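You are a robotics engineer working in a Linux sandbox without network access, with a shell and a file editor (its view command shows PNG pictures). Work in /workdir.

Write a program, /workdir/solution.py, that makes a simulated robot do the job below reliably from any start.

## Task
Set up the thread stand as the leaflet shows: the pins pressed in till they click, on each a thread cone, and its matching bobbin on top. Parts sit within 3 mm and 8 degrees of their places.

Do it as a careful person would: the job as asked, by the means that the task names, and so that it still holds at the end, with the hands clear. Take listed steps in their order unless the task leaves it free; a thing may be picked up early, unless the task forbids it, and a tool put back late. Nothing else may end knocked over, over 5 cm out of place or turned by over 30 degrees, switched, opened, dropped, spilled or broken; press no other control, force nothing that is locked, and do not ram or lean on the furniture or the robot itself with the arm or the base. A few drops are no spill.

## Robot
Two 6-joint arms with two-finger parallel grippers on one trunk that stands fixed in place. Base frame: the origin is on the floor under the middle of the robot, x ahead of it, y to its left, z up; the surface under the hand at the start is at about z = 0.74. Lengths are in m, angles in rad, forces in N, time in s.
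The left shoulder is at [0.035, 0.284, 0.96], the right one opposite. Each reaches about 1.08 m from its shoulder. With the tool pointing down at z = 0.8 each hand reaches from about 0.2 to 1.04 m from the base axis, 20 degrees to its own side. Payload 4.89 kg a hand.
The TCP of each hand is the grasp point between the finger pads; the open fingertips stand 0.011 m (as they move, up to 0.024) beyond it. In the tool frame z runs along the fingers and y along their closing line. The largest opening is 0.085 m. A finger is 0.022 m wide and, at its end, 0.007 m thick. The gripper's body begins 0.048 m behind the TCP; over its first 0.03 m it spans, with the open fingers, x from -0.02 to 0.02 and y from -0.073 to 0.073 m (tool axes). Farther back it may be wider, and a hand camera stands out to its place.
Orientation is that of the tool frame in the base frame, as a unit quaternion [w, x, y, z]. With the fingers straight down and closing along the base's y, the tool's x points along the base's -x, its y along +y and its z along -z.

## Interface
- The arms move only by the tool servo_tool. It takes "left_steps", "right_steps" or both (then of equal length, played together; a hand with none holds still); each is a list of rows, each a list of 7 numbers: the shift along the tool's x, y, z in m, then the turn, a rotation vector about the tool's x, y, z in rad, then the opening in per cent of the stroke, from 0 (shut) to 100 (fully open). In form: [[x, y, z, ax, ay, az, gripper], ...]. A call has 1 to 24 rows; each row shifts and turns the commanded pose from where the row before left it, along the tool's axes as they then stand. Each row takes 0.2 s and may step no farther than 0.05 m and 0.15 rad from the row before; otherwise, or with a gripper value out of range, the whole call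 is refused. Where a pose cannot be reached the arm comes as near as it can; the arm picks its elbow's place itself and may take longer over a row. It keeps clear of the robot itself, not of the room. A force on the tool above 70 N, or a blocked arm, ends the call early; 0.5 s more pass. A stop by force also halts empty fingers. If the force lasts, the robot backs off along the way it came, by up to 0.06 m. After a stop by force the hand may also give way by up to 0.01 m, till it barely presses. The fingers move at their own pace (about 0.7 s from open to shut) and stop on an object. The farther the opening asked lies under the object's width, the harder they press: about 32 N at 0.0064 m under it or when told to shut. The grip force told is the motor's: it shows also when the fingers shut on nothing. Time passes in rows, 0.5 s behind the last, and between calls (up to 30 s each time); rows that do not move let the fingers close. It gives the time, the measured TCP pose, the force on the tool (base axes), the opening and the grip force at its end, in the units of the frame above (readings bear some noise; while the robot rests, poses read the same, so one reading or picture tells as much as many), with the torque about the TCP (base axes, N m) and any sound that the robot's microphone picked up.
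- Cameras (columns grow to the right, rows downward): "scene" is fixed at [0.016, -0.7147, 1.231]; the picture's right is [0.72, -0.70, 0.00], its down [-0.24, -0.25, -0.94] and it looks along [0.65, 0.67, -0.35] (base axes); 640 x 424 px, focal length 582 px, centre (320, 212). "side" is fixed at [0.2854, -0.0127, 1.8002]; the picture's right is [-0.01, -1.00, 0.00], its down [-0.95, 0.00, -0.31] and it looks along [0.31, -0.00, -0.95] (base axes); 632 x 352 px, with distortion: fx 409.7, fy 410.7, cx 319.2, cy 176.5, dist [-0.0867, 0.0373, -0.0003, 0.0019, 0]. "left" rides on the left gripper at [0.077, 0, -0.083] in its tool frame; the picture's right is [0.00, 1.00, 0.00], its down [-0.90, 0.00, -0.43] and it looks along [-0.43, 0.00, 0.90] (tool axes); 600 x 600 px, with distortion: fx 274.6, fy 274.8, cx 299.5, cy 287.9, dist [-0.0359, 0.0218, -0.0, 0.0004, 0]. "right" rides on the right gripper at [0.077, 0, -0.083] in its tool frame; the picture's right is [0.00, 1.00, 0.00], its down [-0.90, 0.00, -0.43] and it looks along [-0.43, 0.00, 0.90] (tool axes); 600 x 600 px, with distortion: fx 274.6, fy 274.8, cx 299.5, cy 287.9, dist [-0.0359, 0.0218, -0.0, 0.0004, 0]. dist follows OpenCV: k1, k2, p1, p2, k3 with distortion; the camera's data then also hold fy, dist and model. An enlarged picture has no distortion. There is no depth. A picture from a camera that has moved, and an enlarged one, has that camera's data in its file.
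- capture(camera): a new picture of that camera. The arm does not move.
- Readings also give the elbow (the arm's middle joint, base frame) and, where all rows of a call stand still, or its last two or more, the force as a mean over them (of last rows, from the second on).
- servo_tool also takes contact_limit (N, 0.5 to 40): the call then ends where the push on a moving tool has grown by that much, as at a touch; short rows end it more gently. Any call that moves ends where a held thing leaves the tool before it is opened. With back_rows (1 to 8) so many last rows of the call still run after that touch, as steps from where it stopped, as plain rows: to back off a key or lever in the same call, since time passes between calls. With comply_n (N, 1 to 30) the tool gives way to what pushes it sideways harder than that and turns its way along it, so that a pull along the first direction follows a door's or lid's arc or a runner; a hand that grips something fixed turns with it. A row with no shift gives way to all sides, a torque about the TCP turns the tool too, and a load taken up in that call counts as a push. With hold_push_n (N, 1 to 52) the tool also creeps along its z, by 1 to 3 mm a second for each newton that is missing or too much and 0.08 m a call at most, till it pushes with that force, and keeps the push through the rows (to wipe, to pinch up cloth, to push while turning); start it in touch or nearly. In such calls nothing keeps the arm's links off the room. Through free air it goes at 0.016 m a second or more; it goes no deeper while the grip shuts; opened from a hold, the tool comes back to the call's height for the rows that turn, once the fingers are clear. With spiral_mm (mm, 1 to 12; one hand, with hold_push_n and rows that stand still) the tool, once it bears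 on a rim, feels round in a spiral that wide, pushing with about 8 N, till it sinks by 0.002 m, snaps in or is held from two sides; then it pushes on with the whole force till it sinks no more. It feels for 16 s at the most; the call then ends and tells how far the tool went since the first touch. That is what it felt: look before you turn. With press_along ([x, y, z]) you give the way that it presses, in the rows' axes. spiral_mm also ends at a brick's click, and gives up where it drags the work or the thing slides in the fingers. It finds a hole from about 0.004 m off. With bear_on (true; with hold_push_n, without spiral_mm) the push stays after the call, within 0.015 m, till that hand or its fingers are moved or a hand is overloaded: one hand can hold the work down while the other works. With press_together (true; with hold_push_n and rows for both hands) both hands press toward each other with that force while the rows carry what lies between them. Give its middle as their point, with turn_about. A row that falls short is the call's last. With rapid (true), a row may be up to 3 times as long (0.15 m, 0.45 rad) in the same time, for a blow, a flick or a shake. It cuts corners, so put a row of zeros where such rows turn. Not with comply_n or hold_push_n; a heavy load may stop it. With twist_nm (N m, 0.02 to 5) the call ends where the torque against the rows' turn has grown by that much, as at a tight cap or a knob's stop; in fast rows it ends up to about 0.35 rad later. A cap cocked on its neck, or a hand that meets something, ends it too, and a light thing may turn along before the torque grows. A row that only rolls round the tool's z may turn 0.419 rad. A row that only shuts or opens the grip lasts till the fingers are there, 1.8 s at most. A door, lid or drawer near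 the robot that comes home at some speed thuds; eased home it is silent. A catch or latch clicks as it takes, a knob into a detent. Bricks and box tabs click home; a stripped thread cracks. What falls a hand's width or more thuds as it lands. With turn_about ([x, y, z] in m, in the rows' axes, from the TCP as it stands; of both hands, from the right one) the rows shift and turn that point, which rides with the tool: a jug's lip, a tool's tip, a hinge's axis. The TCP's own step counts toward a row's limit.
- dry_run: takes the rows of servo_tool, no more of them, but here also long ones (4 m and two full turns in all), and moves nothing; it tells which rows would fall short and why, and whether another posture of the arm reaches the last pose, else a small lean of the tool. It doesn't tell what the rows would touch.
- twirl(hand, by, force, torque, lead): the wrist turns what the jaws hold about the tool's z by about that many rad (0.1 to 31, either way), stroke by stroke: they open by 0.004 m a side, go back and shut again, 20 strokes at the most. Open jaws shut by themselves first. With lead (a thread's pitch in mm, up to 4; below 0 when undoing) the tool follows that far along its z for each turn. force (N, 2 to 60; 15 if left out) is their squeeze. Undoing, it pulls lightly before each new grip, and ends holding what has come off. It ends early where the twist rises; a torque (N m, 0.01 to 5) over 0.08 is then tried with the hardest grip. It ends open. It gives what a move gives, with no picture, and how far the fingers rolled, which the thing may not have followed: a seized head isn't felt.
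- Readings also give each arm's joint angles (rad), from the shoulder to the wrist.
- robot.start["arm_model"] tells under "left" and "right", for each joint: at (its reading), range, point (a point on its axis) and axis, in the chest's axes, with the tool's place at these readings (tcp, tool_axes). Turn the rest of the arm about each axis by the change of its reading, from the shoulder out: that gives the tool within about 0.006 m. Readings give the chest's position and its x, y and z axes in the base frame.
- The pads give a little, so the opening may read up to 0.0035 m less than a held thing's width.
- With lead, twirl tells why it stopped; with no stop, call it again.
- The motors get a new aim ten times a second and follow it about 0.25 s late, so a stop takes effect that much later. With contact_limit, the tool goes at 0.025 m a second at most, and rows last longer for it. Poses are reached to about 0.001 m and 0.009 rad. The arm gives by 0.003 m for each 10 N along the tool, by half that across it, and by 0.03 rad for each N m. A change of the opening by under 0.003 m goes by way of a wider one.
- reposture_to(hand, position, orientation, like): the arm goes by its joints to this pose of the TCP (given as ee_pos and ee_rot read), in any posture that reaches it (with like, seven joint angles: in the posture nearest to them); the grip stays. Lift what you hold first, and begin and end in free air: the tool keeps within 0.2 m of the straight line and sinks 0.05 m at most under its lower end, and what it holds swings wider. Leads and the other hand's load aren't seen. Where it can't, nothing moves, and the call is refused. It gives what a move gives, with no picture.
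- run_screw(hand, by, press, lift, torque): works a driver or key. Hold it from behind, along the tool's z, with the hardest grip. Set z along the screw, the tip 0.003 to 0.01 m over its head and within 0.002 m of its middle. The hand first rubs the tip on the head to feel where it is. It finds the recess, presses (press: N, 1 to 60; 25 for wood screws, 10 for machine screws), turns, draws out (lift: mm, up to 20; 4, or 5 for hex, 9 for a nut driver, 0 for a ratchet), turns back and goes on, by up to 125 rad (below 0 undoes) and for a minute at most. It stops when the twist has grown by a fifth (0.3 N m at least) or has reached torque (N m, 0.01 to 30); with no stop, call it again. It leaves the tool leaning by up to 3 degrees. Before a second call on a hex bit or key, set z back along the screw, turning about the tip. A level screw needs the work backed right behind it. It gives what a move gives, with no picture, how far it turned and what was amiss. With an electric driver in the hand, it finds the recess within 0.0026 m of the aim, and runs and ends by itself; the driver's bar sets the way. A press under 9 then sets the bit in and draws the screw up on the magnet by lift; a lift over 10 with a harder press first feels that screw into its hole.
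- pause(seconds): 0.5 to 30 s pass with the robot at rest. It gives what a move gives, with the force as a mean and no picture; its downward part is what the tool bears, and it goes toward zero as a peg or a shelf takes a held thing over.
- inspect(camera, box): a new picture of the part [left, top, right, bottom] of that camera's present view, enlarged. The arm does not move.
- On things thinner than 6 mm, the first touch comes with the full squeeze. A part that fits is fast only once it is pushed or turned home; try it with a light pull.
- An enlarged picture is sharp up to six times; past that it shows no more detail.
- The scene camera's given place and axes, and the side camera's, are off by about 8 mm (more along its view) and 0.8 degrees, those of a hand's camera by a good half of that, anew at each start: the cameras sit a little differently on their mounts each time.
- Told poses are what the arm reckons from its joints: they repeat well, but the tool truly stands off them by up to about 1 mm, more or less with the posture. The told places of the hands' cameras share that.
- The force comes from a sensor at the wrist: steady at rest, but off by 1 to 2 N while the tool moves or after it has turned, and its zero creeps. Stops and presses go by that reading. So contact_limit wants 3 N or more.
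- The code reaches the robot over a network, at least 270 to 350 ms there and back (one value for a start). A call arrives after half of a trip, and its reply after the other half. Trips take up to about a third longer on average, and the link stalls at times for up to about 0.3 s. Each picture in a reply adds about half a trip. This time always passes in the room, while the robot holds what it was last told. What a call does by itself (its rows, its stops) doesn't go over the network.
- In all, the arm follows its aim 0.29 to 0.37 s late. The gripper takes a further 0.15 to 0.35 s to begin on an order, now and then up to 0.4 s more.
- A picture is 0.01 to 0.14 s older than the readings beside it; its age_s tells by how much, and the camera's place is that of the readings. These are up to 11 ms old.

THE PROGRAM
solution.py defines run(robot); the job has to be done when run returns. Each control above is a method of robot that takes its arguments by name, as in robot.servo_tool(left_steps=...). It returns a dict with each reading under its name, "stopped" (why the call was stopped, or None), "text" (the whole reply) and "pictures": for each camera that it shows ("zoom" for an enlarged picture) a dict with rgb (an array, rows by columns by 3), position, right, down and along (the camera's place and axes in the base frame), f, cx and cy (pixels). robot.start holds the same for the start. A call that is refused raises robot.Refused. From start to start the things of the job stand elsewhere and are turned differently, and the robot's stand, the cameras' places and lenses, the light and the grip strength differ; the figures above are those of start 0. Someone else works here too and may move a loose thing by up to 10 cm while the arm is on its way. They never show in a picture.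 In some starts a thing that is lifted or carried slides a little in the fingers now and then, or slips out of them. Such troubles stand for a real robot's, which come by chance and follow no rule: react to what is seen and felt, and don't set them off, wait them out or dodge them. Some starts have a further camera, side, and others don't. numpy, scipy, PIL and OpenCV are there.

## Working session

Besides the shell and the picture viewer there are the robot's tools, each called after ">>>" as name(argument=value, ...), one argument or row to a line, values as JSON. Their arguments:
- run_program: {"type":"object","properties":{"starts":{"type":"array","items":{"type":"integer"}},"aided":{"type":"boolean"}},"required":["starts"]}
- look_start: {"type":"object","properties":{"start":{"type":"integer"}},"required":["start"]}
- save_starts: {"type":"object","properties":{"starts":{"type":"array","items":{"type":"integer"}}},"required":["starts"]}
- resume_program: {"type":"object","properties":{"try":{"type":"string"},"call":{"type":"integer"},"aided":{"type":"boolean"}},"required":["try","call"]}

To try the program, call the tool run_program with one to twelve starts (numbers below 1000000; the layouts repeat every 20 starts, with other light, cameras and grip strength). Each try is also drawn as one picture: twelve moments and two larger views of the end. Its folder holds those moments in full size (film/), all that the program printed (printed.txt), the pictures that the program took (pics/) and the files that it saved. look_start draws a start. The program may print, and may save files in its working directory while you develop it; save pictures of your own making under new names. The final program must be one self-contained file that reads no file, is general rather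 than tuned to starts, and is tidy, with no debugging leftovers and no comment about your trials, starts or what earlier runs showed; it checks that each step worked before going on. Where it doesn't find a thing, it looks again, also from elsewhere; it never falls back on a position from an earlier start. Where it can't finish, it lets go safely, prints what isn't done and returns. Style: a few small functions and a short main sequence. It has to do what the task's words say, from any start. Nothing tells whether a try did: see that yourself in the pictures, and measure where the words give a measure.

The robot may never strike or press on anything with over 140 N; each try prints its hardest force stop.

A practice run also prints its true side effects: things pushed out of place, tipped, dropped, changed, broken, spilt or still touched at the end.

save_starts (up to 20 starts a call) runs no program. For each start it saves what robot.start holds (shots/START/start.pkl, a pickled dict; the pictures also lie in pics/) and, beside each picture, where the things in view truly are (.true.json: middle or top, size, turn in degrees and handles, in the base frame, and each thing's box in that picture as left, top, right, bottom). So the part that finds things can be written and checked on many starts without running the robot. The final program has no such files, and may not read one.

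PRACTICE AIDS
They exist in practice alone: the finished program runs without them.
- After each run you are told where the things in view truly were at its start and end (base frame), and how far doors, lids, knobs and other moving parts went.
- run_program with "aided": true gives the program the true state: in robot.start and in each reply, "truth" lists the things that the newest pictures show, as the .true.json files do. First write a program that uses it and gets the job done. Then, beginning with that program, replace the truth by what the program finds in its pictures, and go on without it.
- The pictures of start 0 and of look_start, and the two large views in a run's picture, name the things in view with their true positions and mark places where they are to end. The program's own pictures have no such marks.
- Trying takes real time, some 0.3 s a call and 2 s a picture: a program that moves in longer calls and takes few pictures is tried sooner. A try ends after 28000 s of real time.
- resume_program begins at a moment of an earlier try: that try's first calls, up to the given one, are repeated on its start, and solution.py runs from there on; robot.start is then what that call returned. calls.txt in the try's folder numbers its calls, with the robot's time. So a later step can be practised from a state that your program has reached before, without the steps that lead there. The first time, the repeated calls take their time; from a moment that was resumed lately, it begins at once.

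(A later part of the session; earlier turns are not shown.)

```bash
cd /workdir && cat src/a_head.py src/b_vision.py
```

```text
"""Set up the thread stand: press in six pins, put a cone on each, then its bobbin.

All things are found by fitting their outlines to pictures of the hand cameras.
Poses are 4 x 4 matrices in the base frame; a thing's origin is the middle of its foot.
"""
from dataclasses import dataclass, field, replace
from itertools import product

import cv2
import numpy as np
from numpy.linalg import inv, norm
from scipy.optimize import least_squares
from scipy.spatial.transform import Rotation

MM = 0.001
UP = np.array([0.0, 0.0, 1.0])
TABLE_Z = 0.74
MAT = 3 * MM
# The leaflet's order of work, and its colours from left to right: upper tier, then lower tier.
COLOURS = ("red", "orange", "yellow", "green", "blue", "purple")
STEPS = list(product(("pin", "cone", "bobbin"), COLOURS))
# Middle hue and half width in degrees, and least saturation.
HUES = {"red": (-8, 16, 0.25), "orange": (23, 10, 0.42), "yellow": (52, 15, 0.38), "green": (133, 37, 0.25),
        "blue": (219, 19, 0.35), "purple": (283, 36, 0.25), "wood": (31, 13, 0.32)}

# Turned parts as (radius, height) from foot to top; boards as boxes and holes.
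PROFILES = {
    "hole": MM * np.array([(3.5, -0.01), (3.5, 0)]),
    "pin": MM * np.array([(2.2, 0), (3.1, 1.2), (3.1, 12), (8, 12), (8, 20.6), (3, 21), (3, 93), (1.2, 99)]),
    "cone": MM * np.array([(3.5, 0), (21, 0), (21, 4.2), (18.5, 4.8), (16.5, 52), (7.5, 54), (7.5, 56), (3.5, 56)]),
    "bobbin": MM * np.array([(3.5, 0), (12.7, 0), (12.7, 0.9), (11.5, 0.9), (11.5, 10.2), (12.7, 11.5), (3.5, 11.5)]),
}
BOXES = {
    "stand": MM * np.array([[(-68, -118, 0), (0, 118, 22)], [(0, -118, 0), (68, 118, 44)]]),
    "block": MM * np.array([[(-45, -69, 0), (45, 69, 18)]]),
    "leaflet": MM * np.array([[(0, -230, -50), (600, 230, 330)]]),
}
HOLES = {
    "stand": MM * np.array([(x, y, z) for x, z in ((34, 44), (-34, 22)) for y in (74, 0, -74)]),
    "block": MM * np.array([(x, y, 18) for x in (-24, 24) for y in (48, 0, -48)]),
}
# How high over its hole each part's foot sits, and where it first meets the part below it.
SEAT = {"hole": 0, "pin": -12 * MM, "cone": 9 * MM, "bobbin": 65 * MM}
ENTRY = {"pin": 0, "cone": 87 * MM, "bobbin": 87 * MM}
SUPPORT = {"pin": "hole", "cone": "pin", "bobbin": "cone"}
TRAVEL_Z = TABLE_Z + 0.16


class Unfinished(Exception):
    """The job cannot go on."""


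# ---------------------------------------------------------------- geometry

def pose(position=(0, 0, 0), turn=(0, 0, 0)):
    T = np.eye(4)
    T[:3, :3] = Rotation.from_rotvec(turn).as_matrix()
    T[:3, 3] = position
    return T


def apply(T, points):
    return np.asarray(points) @ T[:3, :3].T + T[:3, 3]


def turn_of(T):
    return Rotation.from_matrix(T[:3, :3]).as_rotvec()


def unit(v):
    return v / (norm(v, axis=-1, keepdims=True) + 1e-12)


def circle(radius, height, count=24):
    a = np.arange(count) * 2 * np.pi / count
    return np.c_[radius * np.cos(a), radius * np.sin(a), np.full(count, height)]


def corners(box):
    return np.array(list(product(*np.transpose(box))))


def raised(T, distance):
    return pose(distance * UP) @ T


def turned(T, turn, pivot):
    return pose(pivot, turn) @ pose(-pivot) @ T


def alike(a, b):
    return norm((a - b)[:3, 3]) < 0.01 and norm(turn_of(inv(a) @ b)) < 0.15


def tool_pose(position, yaw=0.0, pitch=0.0, roll=0.0):
    """Fingers down and camera toward the robot at zero angles; pitch raises the camera."""
    return pose(position, yaw * UP) @ pose(turn=(0, np.pi + pitch, 0)) @ pose(turn=(roll, 0, 0))


LYING = pose(turn=(0, -np.pi / 2 - 0.07, 0))


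@dataclass(eq=False)
class Thing:
    kind: str
    colour: str
    T: np.ndarray = field(default_factory=pose)
    score: float = 0.0

    @property
    def length(self):
        return PROFILES[self.kind][-1, 1] if self.kind in PROFILES else BOXES[self.kind][-1, 1, 2]

    @property
    def axis(self):
        return self.T[:3, 2]

    @property
    def points(self):
        return np.vstack(self.solids())

    @property
    def lying(self):
        return abs(self.axis[2]) < 0.9

    def at(self, share):
        """The point on the axis at this share of the length: 0 is the foot, 1 the top."""
        return self.T[:3, 3] + share * self.length * self.axis

    def moved(self, T):
        return replace(self, T=T @ self.T)

    def resting(self, T, spot):
        """The thing turned as T, with its middle over the spot and its lowest point at the spot's height."""
        thing = replace(self, T=T)
        return thing.moved(pose(spot - np.r_[thing.at(0.5)[:2], thing.points[:, 2].min()]))

    def carries(self, other):
        """Whether both are turned parts that stand on the same axis."""
        return self.kind in PROFILES and not self.lying and not other.lying and norm((self.at(0.5) - other.at(0.5))[:2]) < 0.01

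    def holes(self):
        return [Thing("hole", "dark", self.T @ pose(hole)) for hole in HOLES.get(self.kind, ())]

    def solids(self):
        """Convex pieces that make up the thing, each as its corner points."""
        if self.kind in BOXES:
            return [apply(self.T, corners(box)) for box in BOXES[self.kind]]
        profile = PROFILES[self.kind]
        return [apply(self.T, np.r_[circle(*a), circle(*b)]) for a, b in zip(profile, profile[1:]) if b[1] > a[1]]

    def distance(self, points):
        """About how far the nearest of the points stays from the thing."""
        local = apply(inv(self.T), points)
        if self.kind in BOXES:
            return min(np.maximum(low - local, local - high).max(1).min() for low, high in BOXES[self.kind])
        out, up = np.hypot(local[:, 0], local[:, 1]), local[:, 2]
        if out.min() > 0.1:
            return out.min() - 0.02
        return min(np.max([out - radius, up - height, -up], 0).min() for radius, height in PROFILES[self.kind])

    def hides(self, points, eye):
        """For each point, whether the thing stands between it and the eye."""
        steps = np.arange(1, 120, 1.5)[:, None, None] * MM
        ray = apply(inv(self.T), points + steps * unit(eye - points))
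        if self.kind in BOXES:
            return np.any([((ray > low) & (ray < high)).all(-1) for low, high in BOXES[self.kind]], (0, 1))
        radius, height = PROFILES[self.kind].T
        return (np.hypot(ray[..., 0], ray[..., 1]) < np.interp(ray[..., 2], height, radius, 0, 0) - 0.05 * MM).any(0)

    def outline(self, eye):
        """Points along the edges that show from the eye, and the edges' directions there."""
        if self.kind in BOXES:
            lines = board_lines(self.kind)
        else:
            lines = turned_lines(PROFILES[self.kind], apply(inv(self.T), eye))
        points = apply(self.T, np.vstack([p for p, _ in lines]))
        ways = np.vstack([w for _, w in lines]) @ self.T[:3, :3].T
        shown = ~self.hides(points, eye)
        return points[shown], ways[shown]


def rim(radius, height, centre=(0, 0, 0)):
    points = circle(radius, height, int(16 + 2 * radius / MM))
    return points + centre, unit(np.cross(UP, points))


def line(a, b, spacing):
    count = int(norm(b - a) / spacing)
    return a + np.outer((np.arange(count) + 0.5) / max(count, 1), b - a), np.tile(unit(b - a), (count, 1))


def board_lines(kind):
    lines = [rim(3.5 * MM, 0, hole) for hole in HOLES[kind] if kind == "stand"]
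    for box in BOXES[kind]:
        top = corners(box)[[1, 3, 7, 5, 1]]
        lines += [line(a, b, 4 * MM) for a, b in zip(top, top[1:])]
    return lines


def turned_lines(profile, eye):
    """The sharp rims of a turned part, and the lines where its flanks turn away from the eye."""
    ways = unit(np.diff(profile, axis=0))
    sharp = np.r_[True, (ways[1:] * ways[:-1]).sum(1) < 0.6, True]
    lines = [rim(*corner) for corner in profile[sharp]]
    for (r0, h0), (r1, h1) in zip(profile, profile[1:]):
        radius = r0 + (r1 - r0) * (eye[2] - h0) / (h1 - h0 + 1e-9)
        if abs(radius) < norm(eye[:2]):
            for side in (-1, 1):
                a = np.arctan2(eye[1], eye[0]) + side * np.arccos(radius / norm(eye[:2]))
                out = np.array([np.cos(a), np.sin(a), 0])
                lines.append(line(r0 * out + h0 * UP, r1 * out + h1 * UP, 2 * MM))
    return lines


def fingertip(gap):
    """How far the fingertips stand beyond the TCP at this opening."""
    return np.interp(gap / MM, (0, 25, 42, 60, 85), (24, 23.4, 21.7, 18.6, 11)) * MM


def gripper_boxes(gap):
    """Fingers, body and wrist as boxes in the tool frame."""
    g, tip = gap / 2 / MM, fingertip(gap) / MM
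    side = np.array([[(-11, g, tip - 41), (11, g + 7, tip)], [(-8, g + 7, tip - 41), (8, g + 13, tip - 6)],
                     [(-15, g, tip - 60), (15, g + 38, tip - 42)], [(-20, 0, -90), (20, g / 4 + 63, -44)]])
    body = [[(-38, -38, -190), (38, 38, -104)], [(-58, -17, -124), (-30, 17, -84)]]
    return MM * np.r_[side, np.sort(side * (1, -1, 1), 1), body]


def gripper_points(gap):
    """Points all through the gripper and its camera, in the tool frame."""
    boxes = np.r_[gripper_boxes(gap), MM * np.array([[(60, -17, -124), (103, 17, -76)]])]
    return np.vstack([list(product(*[np.linspace(a, b, 2 + int((b - a) / (8 * MM))) for a, b in box.T])) for box in boxes])


# ---------------------------------------------------------------- seeing

@dataclass(eq=False)
class View:
    """A picture with its camera's pose T (x right, y down, z along) and lens."""
    rgb: np.ndarray
    T: np.ndarray
    f: float
    centre: np.ndarray
    tool: np.ndarray
    gap: float
    held: Thing = None
    enough: float = 0.75  # the share of an outline that has to show for a full score

    @property
    def eye(self):
        return self.T[:3, 3]

    def project(self, points):
        local = (np.asarray(points) - self.eye) @ self.T[:3, :3]
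        return local[..., :2] / np.maximum(local[..., 2:], MM) * self.f + self.centre

    def rays(self, pixels):
        return np.c_[(pixels - self.centre) / self.f, np.ones(len(pixels))] @ self.T[:3, :3].T

    def pixel_size(self, point):
        return max((point - self.eye) @ self.T[:3, 2], 0.03) / self.f

    def shows(self, points):
        """For each point, whether it is in the picture and not behind the gripper or its load."""
        pixels = self.project(points)
        framed = ((pixels > 2) & (pixels < np.array(self.rgb.shape[1::-1]) - 3)).all(1)
        eye = apply(inv(self.tool), self.eye)
        boxes = gripper_boxes(self.gap) + np.array([[-MM], [MM]])
        cross = (boxes[:, :, None] - eye) / (apply(inv(self.tool), points) - eye + 1e-9)
        enter, leave = cross.min(1).max(-1), cross.max(1).min(-1)
        clear = ~((enter < leave) & (enter < 1) & (leave > 0)).any(0)
        return framed & clear & (~self.held.hides(points, self.eye) if self.held else True)

    def edges(self, thing):
        """The thing's outline in this picture: points, pixels, normals, and which of them show."""
        points, ways = thing.outline(self.eye)
        pixels = self.project(points)
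        normals = unit(self.project(points + ways * 0.1 * MM) - pixels)[:, ::-1] * (1, -1)
        return points, pixels, normals, self.shows(points)

    def mask(self, things):
        inside = np.zeros(self.rgb.shape[:2], np.uint8)
        for thing in things:
            for solid in thing.solids():
                fill(inside, self.project(solid), 1)
        return inside

    def without(self, things):
        """The same view with the things painted out."""
        mask = cv2.dilate(self.mask(things), np.ones((7, 7)))
        rgb = cv2.inpaint(np.uint8(255 * self.rgb), mask, 2, cv2.INPAINT_TELEA)
        return replace(self, rgb=np.float32(rgb) / 255)


def sample(image, pixels):
    pixels = pixels.astype(np.float32)
    return cv2.remap(image, pixels[..., 0], pixels[..., 1], cv2.INTER_LINEAR, borderMode=cv2.BORDER_REPLICATE)


def fill(image, pixels, value):
    cv2.fillConvexPoly(image, cv2.convexHull(np.round(pixels).astype(np.int32)), float(value))


def likeness(rgb, colour):
    """How much each pixel has this colour, from 0 to 1."""
    hue, saturation, value = np.moveaxis(cv2.cvtColor(rgb, cv2.COLOR_RGB2HSV), -1, 0)
    if colour == "dark":
        return np.interp(value, (0.25, 0.45), (1, 0))
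    if colour == "white":
        return np.interp(saturation, (0.25, 0.4), (1, 0)) * np.interp(value, (0.25, 0.7), (0, 1))
    middle, width, vivid = HUES[colour]
    return (np.interp(abs((hue - middle + 180) % 360 - 180), (width, width + 4), (1, 0))
            * np.interp(saturation, (vivid - 0.1, vivid + 0.05), (0, 1)) * np.interp(value, (0.06, 0.14), (0, 1)))


def edge_directions(rgb):
    """Cosine and sine of twice each edge's direction; they fade out where there is no edge."""
    smooth = cv2.GaussianBlur(rgb, (0, 0), 0.8)
    gx, gy = cv2.Sobel(smooth, -1, 1, 0, scale=1 / 8), cv2.Sobel(smooth, -1, 0, 1, scale=1 / 8)
    xx, xy, yy = (gx * gx).sum(2), (gx * gy).sum(2), (gy * gy).sum(2)
    strength = xx + yy + 0.015 ** 2
    return (xx - yy) / strength, 2 * xy / strength


def scan(view, guess, radius, normal=UP):
    """Slide the guess across the normal, by up to `radius`, to where its outline and colour suit the picture best."""
    points, ways = guess.outline(view.eye)
    shown = view.shows(points)
    if shown.sum() < 20:
        return replace(guess, score=0.0)
    plane = pose(guess.at(0.5), np.cross(UP, normal))
    eye = apply(inv(plane), view.eye)
    cell = 1.5 * MM if guess.kind in BOXES else max(view.pixel_size(guess.at(0.5)), 0.5 * MM)

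    def flat(p):
        rays = apply(inv(plane), p) - eye
        return (eye + rays * eye[2] / np.maximum(-rays[:, 2:], 0.02))[:, :2] / cell

    solids = [flat(solid) for solid in guess.solids()]
    low = np.floor(np.vstack(solids).min(0)) - 5
    size = (np.vstack(solids).max(0) - low).astype(int) + 7
    inside = np.zeros(size[::-1], np.float32)
    for solid in solids:
        fill(inside, solid - low, 1)
    around = cv2.dilate(inside, np.ones((9, 9))) - inside
    template = np.zeros((*inside.shape, 3), np.float32)
    template[..., 2] = 0.5 * inside / inside.sum() - 0.3 * around / around.sum()
    spots = flat(points[shown])
    dx, dy = unit(flat((points + ways * 0.1 * MM)[shown]) - spots).T
    column, row = np.round(spots - low).astype(int).T
    np.add.at(template, (row, column), np.c_[dy * dy - dx * dx, -2 * dx * dy, 0 * dx] / max(len(dx), view.enough * len(shown)))

    reach = int(radius / cell)
    x, y = np.meshgrid(*[(low[i] + np.arange(-reach, size[i] + reach)) * cell for i in (0, 1)])
    rgb = sample(view.rgb, view.project(apply(plane, np.dstack([x, y, 0 * x]))))
    features = np.dstack([*edge_directions(rgb), likeness(rgb, guess.colour)]).astype(np.float32)
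    _, score, _, best = cv2.minMaxLoc(cv2.matchTemplate(features, template, cv2.TM_CCORR))
    return replace(guess, T=pose(plane[:3, :2] @ (np.array(best) - reach) * cell) @ guess.T, score=score)


def nearest_edges(light, pixels, normals, reach):
    """Along each normal, the distance in pixels to the likeliest edge, and how clear that is (0 to 1)."""
    steps = np.arange(-np.ceil(2 * reach) - 2, np.ceil(2 * reach) + 3) / 2
    spots = pixels[:, None] + steps[:, None] * normals[:, None]
    along = (normals[:, ::-1] * (1, -1))[:, None]
    colours = np.mean([sample(light, spots + k * along) for k in (-1.5, 0, 1.5)], 0)
    slope = norm(np.gradient(colours, axis=1) / np.sqrt(colours.mean(1, keepdims=True) + 0.005), axis=2)
    before, here, after = slope[:, :-2], slope[:, 1:-1], slope[:, 2:]
    clear = (here >= before) * (here > after) * here ** 2 / (here ** 2 + 0.012 ** 2)
    best = np.arange(len(pixels)), (clear * here ** 0.5 * np.exp(-(steps[1:-1] / reach) ** 2)).argmax(1)
    exact = steps[1:-1] + 0.25 * (after - before) / np.maximum(2 * here - before - after, 1e-6)
    return np.clip(exact[best], -2 * reach, 2 * reach), clear[best]


def refine(view, thing, guess, sideways, height, lean):
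    """Fit the outline to the picture's edges; the score is the share of it that found its edge."""
    light = cv2.GaussianBlur(view.rgb ** 2.2, (0, 0), 0.8)
    stiffness = (3 / np.array([sideways, sideways, height, lean, lean, 1 if guess.kind in BOXES else lean])) ** 2
    total = np.r_[thing.at(0.5) - guess.at(0.5), turn_of(thing.T @ inv(guess.T))]
    for span in (0.8, 0.8, 0.6, 0.5, 0.4, 0.3, 0.3, 0.3):
        points, pixels, normals, shown = view.edges(thing)
        if shown.sum() < 20:
            return replace(guess, score=0.0)
        points, pixels, normals, middle = points[shown], pixels[shown], normals[shown], thing.at(0.5)
        reach = span * max(MM / view.pixel_size(middle), 2.5) + 1
        offset, clear = nearest_edges(light, pixels, normals, reach)
        motions = [np.broadcast_to(e, points.shape) for e in np.eye(3)] + [np.cross(e, points - middle) for e in np.eye(3)]
        slopes = np.array([((view.project(points + 1e-5 * m) - pixels) * normals).sum(1) / 1e-5 for m in motions])
        step = np.zeros(6)
        for _ in range(4):
            weight = 10 * clear / len(clear) / ((0.4 * reach) ** 2 + (offset - step @ slopes) ** 2)
            step = np.linalg.solve(slopes * weight @ slopes.T + np.diag(stiffness), slopes * weight @ offset - stiffness * total)
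        total += step
        thing = replace(thing, T=pose(step[:3]) @ turned(thing.T, step[3:], middle))
    return replace(thing, score=np.sum(clear * np.exp(-(1.2 * offset / reach) ** 4)) / max(shown.sum(), view.enough * len(shown)))


def has_colour(view, thing):
    inside = view.mask([thing]) > 0
    return inside.any() and likeness(view.rgb[inside][None], thing.colour).mean() > 0.3


def locate(view, guess, sideways, height, lean):
    """The thing near the guess, which may be off by that much sideways, in height and in lean."""
    middle = guess.at(0.5)
    hinge, normal = unit(np.cross(guess.axis, view.eye - middle)), UP
    if guess is view.held:
        view, hinge, normal = replace(view, held=None, enough=0.3), view.tool[:3, 1], -view.tool[:3, 2]
    starts = [raised(turned(guess.T, angle * hinge, middle), up)
              for angle in spread(lean, max(lean / 12, 2 * MM / max(guess.length, 20 * MM)))
              for up in spread(height, max(height / 12, 2 * MM))]
    rough = ranked(scan(view, replace(guess, T=T), sideways, normal) for T in starts)
    return ranked(refine(view, thing, guess, sideways, height, lean) for thing in [guess, *rough[:3]])[0]


def spread(limit, step):
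    return np.arange(-int(limit / step), int(limit / step) + 1) * step


def ranked(things):
    return sorted(things, key=lambda thing: -thing.score)


def patches(view, colour, level):
    """Places, about 5 cm apart, where the picture shows this colour on a level plane."""
    mask = cv2.erode((likeness(view.rgb, colour) > 0.5).astype(np.uint8), np.ones((3, 3)))
    rays = view.rays(np.argwhere(mask)[:, ::-1])
    spots = view.eye + rays * (level - view.eye[2]) / np.minimum(rays[:, 2:], -0.1)
    _, cell, count = np.unique(np.round(spots[:, :2] / 0.05) @ (1, 1000), return_inverse=True, return_counts=True)
    return [spots[cell == i].mean(0) for i in np.flatnonzero(count > 20)]


def search(view, kind, colour, known=()):
    """A thing of this kind standing on the table beside the known things, or None."""
    def in_the_open(point):
        return not any(other.hides(point[None], view.eye)[0] for other in known)

    thing = Thing(kind, colour)
    spots = filter(in_the_open, patches(view, colour, TABLE_Z + 0.7 * thing.length))
    rough = ranked(scan(view, thing.moved(pose((x, y, TABLE_Z + MAT), yaw * UP)), 0.035)
                   for x, y, _ in spots for yaw in spread(0.45 if kind in BOXES else 0, 0.1))
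    likely = [guess for guess in rough[:3] if guess.score > (0.6 if kind in BOXES else 0.95)]
    fits = ranked(refine(view, guess, guess, 0.02, 0.02 if kind in BOXES else 4 * MM, 0.02) for guess in likely)
    return next((fit for fit in fits if fit.score > 0.55 and has_colour(view, fit) and in_the_open(fit.at(1))), None)


def search_fallen(view, part, spot, radius):
    """Roughly where a part lies or stands near the spot, on the table or on one of the boards."""
    turns = [pose(turn=yaw * UP) @ LYING for yaw in spread(np.pi, min(7 * MM / part.length, 0.2))]
    return ranked(scan(view, part.resting(T, np.r_[spot[:2], TABLE_Z + MAT + level]), radius)
                  for T in turns + [pose()] * (part.kind != "pin") for level in (0, 20 * MM, 44 * MM))[0]
```

```bash
cd /workdir && cat src/c_hand.py src/d_bench.py
```

```text
# ---------------------------------------------------------------- the arms

OPEN = 0.085
TOUCH = 4
CAMERA = pose((0.077, 0, -0.083), (0, -np.arcsin(0.43), 0)) @ pose(turn=np.pi / 2 * UP)


class Hand:
    """One arm: the pose it was last sent to, what it holds, and its camera."""

    def __init__(self, robot, name):
        self.robot, self.name, self.side = robot, name, 1 if name == "left" else -1
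        self.base = np.add(robot.start["chest position"], robot.start["arm_model"][name]["point"][0])
        self.lens = robot.start["pictures"][name]
        self.mount_error, self.height_error, self.reading_error = np.eye(4), 0.0, np.zeros(3)
        self.other, self.parked, self.clicks = None, False, 0
        self.load, self.source, self.width = None, None, 0.0
        self.read(robot.start)
        self.T, self.opening = self.measured(), min(self.gap, OPEN)

    def read(self, reply):
        self.reply, self.gap = reply, reply[self.name + "_finger_gap"]
        self.clicks += any(sound in reply.get("text", "") for sound in ("snap", "click"))

    def measured(self):
        turn = Rotation.from_quat(np.roll(self.reply[self.name + "_ee_rot"], -1)).as_rotvec()
        return pose(self.reply[self.name + "_ee_pos"] - self.reading_error, turn)

    @property
    def held(self):
        return self.load.moved(self.T) if self.load else None

    def wrist(self, T):
        """For a tool pose: the arm's heading, the wrist's three joints, and whether the arm gets there."""
        last = apply(T, (0, 0, -0.242))
        x, y, _ = last - self.base
        heading = np.arctan2(y, x) + self.side * np.arcsin(0.134 / max(np.hypot(x, y), 0.134))
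        across = np.array([-np.sin(heading), np.cos(heading), 0])
        link = np.cross(T[:3, 2], across)
        middle = last - 0.1 * unit(link)
        first = middle + 0.134 * self.side * across
        reached = 0.25 < norm(first - self.base) < 0.805 and norm(link) > 0.45 and unit(link) @ T[:3, 0] < 0.985
        return heading, np.array([first, middle, last]), reached

    def reaches(self, T):
        return self.wrist(T)[2]

    def coordinates(self, T):
        """Position, yaw, pitch and roll, the yaw counted the way that the wrist can turn."""
        yaw, pitch, roll = Rotation.from_matrix(T[:3, :3] * (-1, 1, -1)).as_euler("ZYX")
        heading = self.wrist(T)[0]
        return np.r_[T[:3, 3], heading + (yaw - heading + np.pi) % (2 * np.pi) - np.pi, pitch, -roll]

    def path(self, start, goal):
        a, b = self.coordinates(start), self.coordinates(goal)
        count = 1 + int(max(norm((b - a)[:3]) / 0.04, norm((b - a)[3:]) / 0.11))
        return [tool_pose(c[:3], *c[3:]) for c in np.linspace(a, b, count + 1)[1:]]

    def move(self, *goals, opening=None, **options):
        """Go through the poses in straight lines; False if something stopped the arm."""
        self.opening = self.opening if opening is None else opening
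        poses = [self.T]
        for goal in goals:
            poses += self.path(poses[-1], goal)
        steps = [inv(a) @ b for a, b in zip(poses, poses[1:])]
        rows = [np.r_[step[:3, 3], turn_of(step), min(100, 100 * self.opening / OPEN)].tolist() for step in steps]
        for i in range(0, len(rows), 24):
            self.read(self.robot.servo_tool(**{self.name + "_steps": rows[i:i + 24]}, **options))
            if self.reply["stopped"] or "hold_push_n" in options:
                self.T = self.measured()
                return False
        self.T = poses[-1]
        return True

    def set_jaws(self, opening):
        self.move(self.T, opening=opening)

    def aloft(self, T, load, level=TRAVEL_Z):
        """The pose raised till the gripper and the load are above the level."""
        points = np.vstack([corners(box) for box in gripper_boxes(0)] + (load.solids() if load else []))
        return raised(T, max(0, level - apply(T, points)[:, 2].min()))

    def travel(self, goal, opening=None):
        """Go up, across and down to the goal, unless it is very near, with the other arm out of the way."""
        self.other.park()
        self.parked = False
        if alike(self.T, goal):
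            return self.move(goal, goal, opening=opening)
        up, over = self.aloft(self.T, self.load), self.aloft(goal, self.load)
        return self.move(up, up, *(self.aloft(T, self.load) for T in self.path(up, over)), over, goal, goal, opening=opening)

    def park(self):
        if not self.parked:
            up = self.aloft(self.T, self.load)
            self.parked = self.move(up, up, tool_pose((0.42, 0.52 * self.side, TABLE_Z + 0.3)))

    def look(self, points, margin=15 * MM):
        """An enlarged picture around those of the points that are in sight."""
        whole = View(self.lens["rgb"], self.T @ CAMERA @ self.mount_error, self.lens["f"],
                     np.array([self.lens["cx"], self.lens["cy"]]), self.T, self.gap)
        size, shown = min(whole.rgb.shape[:2]), whole.shows(points)
        pixels = np.clip(whole.project(points), 0, size)[shown | ~shown.any()]
        half = np.clip(np.ptp(pixels, axis=0).max() / 2 + margin / whole.pixel_size(np.mean(points, 0)), size / 12, size / 2)
        middle = np.clip((pixels.min(0) + pixels.max(0)) / 2, half, size - half)
        box = np.r_[middle - half, middle + half].astype(int).tolist()
        picture = self.robot.inspect(camera=self.name, box=box)["pictures"]["zoom"]
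        axes = np.transpose([picture[key] for key in ("right", "down", "along")])
        camera = raised(pose(picture["position"], turn_of(axes)), -self.height_error)
        self.T = camera @ inv(CAMERA)
        self.reading_error += (self.measured() - self.T)[:3, 3] / 4
        return View(picture["rgb"].astype(np.float32) / 255, camera @ self.mount_error, picture["f"],
                    np.array([picture["cx"], picture["cy"]]) - 0.5, self.T, self.gap, self.held)

    def look_over(self, target, distance=0.28, margin=0.29, yaw=0.0, pitch=0.0):
        """Go to where the camera has a free sight of the target, and take a picture of all within the margin."""
        T = tool_pose(target, yaw, pitch) @ pose((-0.04, 0, -distance))
        inward = unit((self.base - target) * (1, 1, 0))
        self.travel(next(filter(self.reaches, (pose(d * inward) @ T for d in np.arange(0, 0.4, 0.01))), T))
        return self.look([target], margin)


def calibrate(hand, stand):
    """Find how the camera really sits on the hand, from the stand's holes seen from all round."""
    sights = []
    for aside, yaw, pitch in ((0.11, 0, 0), (0, 1.5, 0.45), (0, 0.8, -0.4), (-0.08, 0, 0), (0, -0.8, -0.4), (0, -1.5, 0.45)):
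        view = hand.look_over(stand.at(1) + (0, hand.side * aside, 0), 0.13, 0.14, hand.side * yaw, pitch)
        for i, hole in enumerate(stand.holes()):
            seen = locate(view, hole, 0.025, 0.01 * MM, 1e-4)
            if seen.score > 0.7:
                sights.append((view, i, view.project(seen.at(0))))

    def misses(x):
        holes = apply(stand.T @ pose(x[6:9], x[9:]), HOLES["stand"])
        error = pose(x[:3], x[3:6])
        angles = [(replace(view, T=view.T @ error).project(holes[i]) - pixel) / view.f for view, i, pixel in sights]
        return np.r_[np.ravel(angles) / 5e-4, x / 0.01]

    fit = least_squares(misses, np.zeros(12), loss="soft_l1", x_scale=MM)
    if len(sights) < 22 or np.percentile(abs(fit.fun), 85) > 6:
        return None
    T = stand.T @ pose(fit.x[6:9], fit.x[9:])
    hand.mount_error = hand.mount_error @ pose(fit.x[:3], fit.x[3:6])
    hand.height_error += T[2, 3] - TABLE_Z - MAT
    return on_mat(replace(stand, T=T))


def on_mat(board):
    return replace(board, T=pose((*board.at(0)[:2], TABLE_Z + MAT), turn_of(board.T) * UP))


def find_stand(hand):
    for x, y in ((0.66, 0), (0.62, -0.18), (0.62, 0.18), (0.45, 0)):
        stand = search(hand.look_over(np.array([x, y, TABLE_Z])), "stand", "wood")
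        if stand:
            return on_mat(stand)
    return None


def get_bearings(hands):
    """Find the stand and calibrate both cameras on it."""
    stand = None
    for hand in hands:
        for _ in range(3):
            stand = stand or find_stand(hand)
            stand = stand and calibrate(hand, stand)
            if stand:
                break
        else:
            raise Unfinished(f"the {hand.name} camera could not make out the thread stand")
    return stand


# ---------------------------------------------------------------- the table

class Bench:
    """What is known about the things on the table, and which parts are still to be mounted."""

    def __init__(self, stand, todo):
        self.stand, self.todo, self.loose, self.failed_grips = stand, todo, [], []
        self.leaflet = Thing("leaflet", "white", stand.T @ pose((0.185, 0, 0), (0, 0.45, 0)))

    def seat(self, kind, colour):
        """A part as it is to sit at the place of this colour."""
        hole = self.stand.holes()[COLOURS.index(colour)]
        return Thing(kind, {"hole": "dark", "pin": "white"}.get(kind, colour), raised(hole.T, SEAT[kind]))

    def things(self):
        return [self.stand, self.leaflet, *self.loose, *(self.seat(*step) for step in STEPS if step not in self.todo)]

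    def like(self, thing):
        return [other for other in self.loose if (other.kind, other.colour) == (thing.kind, thing.colour)]

    def lacks(self, part):
        """Whether fewer such parts are known than are still to be mounted."""
        return len(self.like(part)) < sum(kind == part.kind and part.colour in (colour, "white") for kind, colour in self.todo)

    def clear_spots(self, part):
        """The part as it could rest on the mat, the roomiest ways first."""
        turns = [pose(turn=yaw * UP) @ LYING for yaw in (-2.3, -1.7, 1.7, 2.3)] if part.lying or part.kind == "pin" else [pose()]
        spots = [part.resting(T, self.stand.at(0) + (x, y, 0)) for T in turns for x in (-0.15, -0.05) for y in spread(0.3, 0.04)]
        room = {spot: min(thing.distance(spot.points) for thing in self.things() if thing is not part) for spot in spots}
        return sorted((spot for spot in spots if room[spot] > 0.02), key=room.get, reverse=True)

    def forget(self, thing):
        for other in self.like(thing):
            if thing.kind != "pin" or norm(other.at(0.5) - thing.at(0.5)) < 0.02:
                self.loose.remove(other)

    def note(self, thing):
        self.forget(thing)
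        self.loose.append(thing)

    def take_in(self, view):
        """Note where the picture shows the parts that are still needed, standing on the table or in their block."""
        wanted = [step for step in self.todo if step[0] != "pin"] + [("block", "wood")] * self.lacks(Thing("pin", "white"))
        for thing in filter(None, (search(view, *names, (self.stand, self.leaflet)) for names in wanted)):
            self.note(on_mat(thing) if thing.kind == "block" else thing)
            for hole in on_mat(thing).holes():
                pin = locate(view, Thing("pin", "white", raised(hole.T, SEAT["pin"])), 5 * MM, MM, 0.04)
                if pin.score > 0.6 and has_colour(view, pin):
                    self.note(pin)


def hunt(bench, hand, view, part, spot):
    """Look closely at what in this picture is most like the fallen part, and note it if it is."""
    known = [thing for thing in bench.things() if thing.kind not in HOLES]
    part = search_fallen(view.without(known), part, spot, 0.15)
    if has_colour(view, part):
        view = hand.look_over(part.at(0.5), 0.18, 0.08).without(known)
        part = locate(view, search_fallen(view, part, part.at(0.5), 0.03), 15 * MM, 30 * MM, 0.8)
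        if part.score > 0.65 and has_colour(view, part):
            bench.note(part)


def survey(bench, hands, wanted, near=None):
    """Look over the table, then again from another side, till the wanted parts are found.

    Given the place near which a part went missing, begin there and reckon that it may have fallen.
    """
    spots = [bench.stand.at(0) + (x, y, 0) for y in (0.11, 0.33, -0.33, -0.11) for x in (-0.13, 0.08)]
    if near is not None:
        spots = sorted([np.r_[near[:2], TABLE_Z], *spots], key=lambda spot: norm((spot - near)[:2]))
    for yaw, spot in product((0, 1.5), spots):
        if not any(map(bench.lacks, wanted)):
            return
        hand = min(hands, key=lambda hand: norm(hand.base - spot) + 0.1 * hand.parked)
        view = hand.look_over(spot, yaw=-hand.side * yaw)
        bench.take_in(view)
        if near is not None and bench.lacks(wanted[0]):
            hunt(bench, hand, view, wanted[0], spot)
```

```bash
cd /workdir && cat src/e_task.py src/z_log.py
```

```text
# ---------------------------------------------------------------- choosing a grip

# Across each part and along it: the width between the pads, the height on the part at which it is
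# pinched, and how far the fingertips reach past that point.
ACROSS = {"pin": (6, 83, 16), "cone": (33, 42, 11), "bobbin": (25, 6.5, 4)}
ALONG = {"pin": (8.6, 16.3, -3.6), "cone": (56, 28, 8), "bobbin": (11.5, 5.7, 4)}


def grips(part):
    """Ways to take the part, the plainest first: (tool pose in the part's frame, width between the pads)."""
    def grip(width, height, depth, pitch=0.0, roll=0.0, aside=0):
        return tool_pose(height * MM * UP, 0, pitch, roll) @ pose((aside * MM, 0, depth * MM - fingertip(width * MM))), width * MM

    width, height, depth = ACROSS[part.kind]
    ways = [grip(width, height, depth, pitch) for pitch in (0, -0.25, 0.25, -0.5, 0.5)]
    if not part.lying:
        return ways
    heights = (50, 36, 64, 80) if part.kind == "pin" else (ALONG[part.kind][1], height)
    return ([grip(width, at, min(depth, 0.8 * width), pitch) for pitch in (-1.6, 1.6, -1.1, 1.1, -0.5) for at in heights] + ways
            + [grip(*ALONG[part.kind], roll=side * np.pi / 2, aside=aside) for aside in (0, 7, -7) for side in (1, -1)])


def opening_for(part, width):
    return width + (8 if part.lying else 14) * MM


def best_pose(bench, hand, part, load, width):
    """(Cost, tool pose) for the roomiest way to hold the part as `load` where it is."""
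    gripper = gripper_points(opening_for(part, width))
    others = [thing for thing in bench.things() if thing is not part and not thing.carries(part)]
    floor = part.points[:, 2].min() + 1.5 * MM
    options = [(np.inf, None)]
    for spin in np.arange(24) * np.pi / 12:
        T = part.T @ pose(turn=spin * UP) @ inv(load.T)
        yaw, pitch, roll = hand.coordinates(T)[3:]
        if abs(pitch) > (1.2 if part.lying else 0.8) or abs(roll) > 0.5:
            continue
        T = raised(T, max(0, floor - apply(T, gripper[gripper[:, 2] > 0])[:, 2].min()))
        points, (heading, wrist, reached) = apply(T, gripper), hand.wrist(T)
        if reached and hand.reaches(raised(hand.aloft(T, load), 0.02)) and min(points[:, 2].min(), wrist[:, 2].min() - 0.08) > TABLE_Z:
            room = min(min(thing.distance(points), thing.distance(wrist) - 0.07) for thing in others)
            twist = abs(yaw - heading) + abs(yaw - hand.coordinates(hand.T)[3])
            slant = abs(pitch) + 8 * part.lying * max(0, abs(roll) - 0.1)
            failures = sum(alike(T, failed) for failed in bench.failed_grips)
            if room > -MM:
                options.append((10 * MM / np.clip(room, MM, 15 * MM) + 0.1 * twist + 1.5 * slant + 10 * failures, T))
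    return min(options, key=lambda option: option[0])


def best_grip(bench, hands, part, seat):
    """(Hand, tool pose, width) for a grip that suits where the part is and its seat, if one is given; or None."""
    least, best = np.inf, None
    for rank, (grip, width) in enumerate(grips(part)):
        load = replace(part, T=inv(grip))
        for hand in hands:
            cost, T = best_pose(bench, hand, part, load, width)
            if seat and cost < least:
                cost += best_pose(bench, hand, seat, load, width)[0]
            cost += 0.05 * rank + 0.2 * hand.parked
            if cost < least:
                least, best = cost, (hand, T, width)
        if least < (3 if seat else 1.5):
            break
    return best


def choose(bench, hands, seat):
    """The next part to take, with the seat if it can go straight there; else it is only to be moved clear."""
    parts = sorted(bench.like(seat), key=lambda part: norm(part.at(0.5) - seat.at(0.5)))
    in_the_way = [other for other in bench.loose if other.kind in ("cone", "bobbin") and other not in parts
                  and any(part.distance([other.at(0.5)]) < 0.08 for part in parts)]
    for part, goal in [*product(parts, (seat, None)), *product(in_the_way, (None,))]:
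        if best_grip(bench, hands, part, goal):
            return part, goal
    raise Unfinished(f"no {seat.colour} {seat.kind} " + ("can be gripped" if parts else "was found"))


# ---------------------------------------------------------------- picking and placing

def holds(hand):
    """Whether the fingers still have the part between them."""
    if hand.reply["stopped"]:
        hand.set_jaws(0)
    return abs(hand.gap / hand.width - 1) < 0.6


def release(hand):
    hand.set_jaws(opening_for(hand.held, hand.width))
    hand.load = None
    up = hand.aloft(hand.T, None)
    hand.move(up, up)


def set_down(hand, T=None):
    """Put the held part down at this tool pose, or else where it was taken from."""
    T = hand.source.T @ inv(hand.load.T) if T is None else T
    if holds(hand) and hand.travel(raised(T, 0.035)):
        hand.move(raised(T, -5 * MM), contact_limit=TOUCH)
    release(hand)


def set_clear(bench, hands, hand, seat):
    """Put the held part down in the open, so that it can be taken from there to the seat if it belongs on it."""
    for spot in bench.clear_spots(hand.source):
        T = best_pose(bench, hand, spot, hand.load, hand.width)[1]
        if T is not None and ((spot.kind, spot.colour) != (seat.kind, seat.colour) or best_grip(bench, hands, spot, seat)):
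            set_down(hand, T)
            return bench.note(spot)


def pick(bench, hands, part, seat):
    """Take the part, looking at it from high up and from close by; gives the hand that has it."""
    hand, T, width = best_grip(bench, hands, part, seat)
    hand.travel(hand.aloft(T, None), opening_for(part, width))
    for margin in (0.08, 0.03):
        view = hand.look([part.at(share) for share in np.linspace(0, 1, 9)], margin)
        bench.forget(part)
        if margin > 0.05:
            bench.take_in(view)
        part = locate(view, part, 12 * MM, 6 * MM, 0.25 if part.lying else min(8 * MM / part.length, 0.25))
        if part.score < 0.55 or not has_colour(view, part):
            return None
        bench.note(part)
        _, T, width = best_grip(bench, [hand], part, seat) or (None, None, None)
        if T is None or not hand.travel(hand.aloft(T, None, part.points[:, 2].max() + 0.015), opening_for(part, width)):
            return None
    if not hand.move(T, raised(T, -5 * MM * part.lying), contact_limit=TOUCH):
        hand.move(raised(hand.T, fingertip(width) - fingertip(hand.gap)))
    hand.load, hand.source, hand.width = part.moved(inv(hand.T)), part, width
    if hand.T[2, 3] - T[2, 3] < 4.5 * MM:
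        hand.set_jaws(0)
        if holds(hand):
            bench.forget(part)
            return hand
    bench.failed_grips.append(T)
    return release(hand)


def see_load(view):
    """The held part, which may have slid down in the fingers, or tipped, or both."""
    slid = locate(view, view.held, 3 * MM, 25 * MM, 0.02)
    tipped = locate(view, view.held, 12 * MM, MM if slid.score > 0.75 else 25 * MM, 0.3)
    return ranked([slid, tipped])[0]


def aim(bench, hand, kind, colour):
    """From one picture of the held part and its support: the tool pose that seats the part, or None."""
    support = bench.seat(SUPPORT[kind], colour)
    view = hand.look(np.r_[support.points, hand.held.points])
    held = see_load(view)
    if held.score < 0.5:
        return None
    hand.load = held.moved(inv(hand.T))
    if norm(held.at(0) - view.held.at(0)) > 8 * MM:
        return None
    seen = locate(replace(view, held=held), support, 15 * MM, 0.1 * MM, 0.002)
    if seen.score < 0.5:
        bench.stand = find_stand(hand) or bench.stand
        return None
    bench.stand = bench.stand.moved(pose((seen.at(1) - support.at(1)) * (1, 1, 0)))
    upright = turned(hand.T, np.cross(held.axis, UP), held.at(0))
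    return pose(bench.seat(kind, colour).at(0) - held.at(0)) @ upright


def press_home(hand, goal):
    """Push the held pin till it clicks."""
    for beyond in (7.5 * MM, 12 * MM):
        if not hand.clicks:
            hand.move(raised(goal, -beyond), raised(goal, -beyond), contact_limit=30)
            hand.move(hand.measured(), hand.measured())
    return hand.clicks > 0


def place(bench, hand, kind, colour):
    """Bring the held part to its seat and let go; True if it is known to sit there."""
    stroke = ENTRY[kind] - SEAT[kind]
    for nudge in (0, 0, 0, 1.5, -1.5, 3, -3):
        goal = best_pose(bench, hand, bench.seat(kind, colour), hand.load, hand.width)[1]
        if goal is None:
            break
        hand.travel(raised(goal @ pose((0 if kind == "pin" else -0.015, 0, 0)), stroke + 0.025))
        if not holds(hand):
            break
        goal = aim(bench, hand, kind, colour)
        if goal is None:
            continue
        goal, hand.clicks = goal @ pose((nudge * MM, 0, 0)), 0
        entry = raised(goal, stroke + 5 * MM)
        if hand.move(entry, entry):
            hand.move(raised(goal, -4 * MM), contact_limit=TOUCH)
        entered = hand.T[2, 3] - goal[2, 3] < 9 * MM
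        if not holds(hand) or entered and (kind != "pin" or press_home(hand, goal)):
            release(hand)
            return kind == "pin" and hand.clicks > 0 or sits(bench, hand, bench.seat(kind, colour))
    return False


def sits(bench, hand, seat):
    """Whether a picture shows a cone or bobbin on its seat; a part seen beside it is noted as loose."""
    part = locate(hand.look(seat.points), seat, 12 * MM, 6 * MM, 0.04)
    if part.score > 0.55 and seat.kind != "pin" and norm(part.at(0) - seat.at(0)) < 4 * MM:
        return True
    if part.score > 0.55:
        bench.note(part)
    return False


# ---------------------------------------------------------------- the job

def mount(bench, hands, kind, colour):
    """Get one part onto its seat, finding it again if it is moved or falls."""
    for _ in range(10):
        seat = bench.seat(kind, colour)
        survey(bench, hands, [seat], near=min(hands, key=lambda hand: hand.parked).T[:3, 3])
        part, goal = choose(bench, hands, seat)
        hand = pick(bench, hands, part, goal)
        if hand and goal and place(bench, hand, kind, colour):
            return
        if hand and not goal:
            set_clear(bench, hands, hand, seat)
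        if hand and hand.load:
            set_down(hand)
    raise Unfinished(f"the {kind} for the {colour} place could not be mounted")


def run(robot):
    hands = right, left = Hand(robot, "right"), Hand(robot, "left")
    right.other, left.other = left, right
    todo = list(STEPS)
    try:
        bench = Bench(get_bearings(hands), todo)
        survey(bench, hands, [bench.seat(*step) for step in STEPS])
        for step in STEPS:
            mount(bench, hands, *step)
            todo.remove(step)
        print("The thread stand is set up.")
    except (Unfinished, robot.Refused) as reason:
        print(f"Stopped: {reason}. Not done:", ", ".join(f"{colour} {kind}" for kind, colour in todo))
    for hand in hands:
        if hand.load:
            set_down(hand)
        hand.park()


import pickle as _pickle, time as _time, sys as _sys, traceback as _tb, re as _re
np.set_printoptions(precision=2, suppress=True, linewidth=220)
_LOG = []
_F = open('log.txt', 'w', buffering=1)
_N = [0, 0.0]
def _p(*a): print('#%d t=%.0f' % tuple(_N), *a, file=_F)
def _s(x):
    if isinstance(x, Thing): return '%s/%s@%s ax%s s%.2f' % (x.kind, x.colour, (x.at(0) * 1000).round(1), np.array2string(x.axis, precision=3), x.score)
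    if isinstance(x, Hand): return x.name
    if isinstance(x, np.ndarray) and x.shape == (4, 4):
        return 'T%s%s' % ((x[:3, 3] * 1000).round(1), np.array2string(Rotation.from_matrix(x[:3, :3] * (-1, 1, -1)).as_euler("ZYX"), precision=3))
    if isinstance(x, (tuple, list)): return '(' + ' '.join(map(_s, x[:4])) + ')'
    if isinstance(x, (View, Bench)): return ''
    if isinstance(x, float): return '%.4g' % x
    return str(x)
_look = Hand.look
def _logged_look(self, *a, **k):
    v = _look(self, *a, **k)
    by = _sys._getframe(1).f_code.co_name
    if by == 'look_over': by = _sys._getframe(2).f_code.co_name
    _LOG.append(dict(T=v.T, f=v.f, centre=v.centre, tool=v.tool, gap=v.gap, hand=self.name, by=by,
                     held=None if v.held is None else (v.held.kind, v.held.colour, v.held.T)))
    _pickle.dump(_LOG, open('views.pkl', 'wb'))
    _p('   view', len(_LOG) - 1, self.name, by, _s(v.tool))
    return v
Hand.look = _logged_look
def _wrap(name, only=None):
    f = globals()[name]
    def g(*a, **k):
        t = _time.process_time(); by = _sys._getframe(1).f_code.co_name
        r = f(*a, **k)
        if only is None or by in only: _p(name, by, *map(_s, a), '->', _s(r), '(%.1fs)' % (_time.process_time() - t))
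        return r
    globals()[name] = g
_wrap('best_grip', ('pick',))
for _n in 'calibrate find_stand pick aim press_home place sits survey search_fallen set_down set_clear choose'.split():
    if _n in globals(): _wrap(_n)
_wrap('locate', ('pick', 'aim', 'sits', 'see_load', 'hunt'))
_wrap('best_pose', ('place',))
_note = Bench.note
def _logged_note(self, t):
    if not any(norm(o.at(0.5) - t.at(0.5)) < 0.008 for o in self.like(t)) and _sys._getframe(2).f_code.co_name not in ('pick', 'g'): _p('  note', _s(t))
    _note(self, t)
Bench.note = _logged_note
class _Robot:
    def __init__(self, r): self._r = r
    def __getattr__(self, n):
        f = getattr(self._r, n)
        if n in ('start', 'Refused'): return f
        def g(**k):
            if _DROP[0] and n == 'servo_tool':
                key = [a for a in k if 'steps' in a][0]; rows = k[key]; w = _DROP[0]; _DROP[0] = 0
                j = int(_RNG.integers(2, max(3, len(rows) - 2))); _p('DEVDROP at row', j, 'of', len(rows))
                g(**{key: rows[:j] + [row[:6] + [100 * (w + .005) / OPEN] for row in rows[j:j + 4]]})
                return dict(g(**{key: [[0] * 7] * 4}), stopped='dev drop')
            r = f(**k); _N[0] += 1
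            if 'time_s' in r:
                _N[1] = r['time_s']; h = 'left' if 'left_steps' in k else 'right'
                extra = [l for l in r['text'].split('\n') if not _re.match(r'(time_s|left|right|chest)', l) and l.strip()]
                _p('     ', n[:5], h[0], len(k.get(h + '_steps', ())), {a: b for a, b in k.items() if 'steps' not in a} or '', (np.array(r[h + '_ee_pos']) * 1000).round(1),
                   'F', r[h + '_force'], 'gap %.1f' % (r[h + '_finger_gap'] * 1000), r[h + '_grip_force'], ' | '.join(extra).replace("the force on the tool changed by as much as was asked; the commanded pose now lies on the row's line, as far along as the tool got", 'TOUCH')[:400])
            for t in r.get('truth') or []:
                key = (t['name'], tuple(t['centre']), t.get('tilt'))
                if key not in _SEEN:
                    if _N[0] > 60: _p('        TRUE', t['name'], t['centre'], 'tilt', t.get('tilt'), t.get('foot_top_z'))
                    _SEEN.add(key)
            return r
        return g
_SEEN = set()
_DROP, _DROPPED, _KINDS = [0], set(), ()
_place = place
def place(bench, hand, kind, colour):
    if kind in _KINDS and (kind, colour) not in _DROPPED and not hand.source.lying:
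        _DROPPED.add((kind, colour)); _DROP[0] = hand.width
    return _place(bench, hand, kind, colour)
_mount = mount
def mount(bench, hands, kind, colour):
    if _KINDS and STEPS.index((kind, colour)) > STEPS.index((_KINDS[-1], 'purple')): raise Unfinished('DEV END')
    return _mount(bench, hands, kind, colour)
_run = run
def run(robot):
    global _RNG
    _RNG = np.random.default_rng(int(robot.start['pictures']['left']['rgb'].sum()))
    try: _run(_Robot(robot))
    except Exception: _p(_tb.format_exc()); print('CRASH', _tb.format_exc()[-300:])
    print('t', _N, 'cpu %.0f' % _time.process_time())
```

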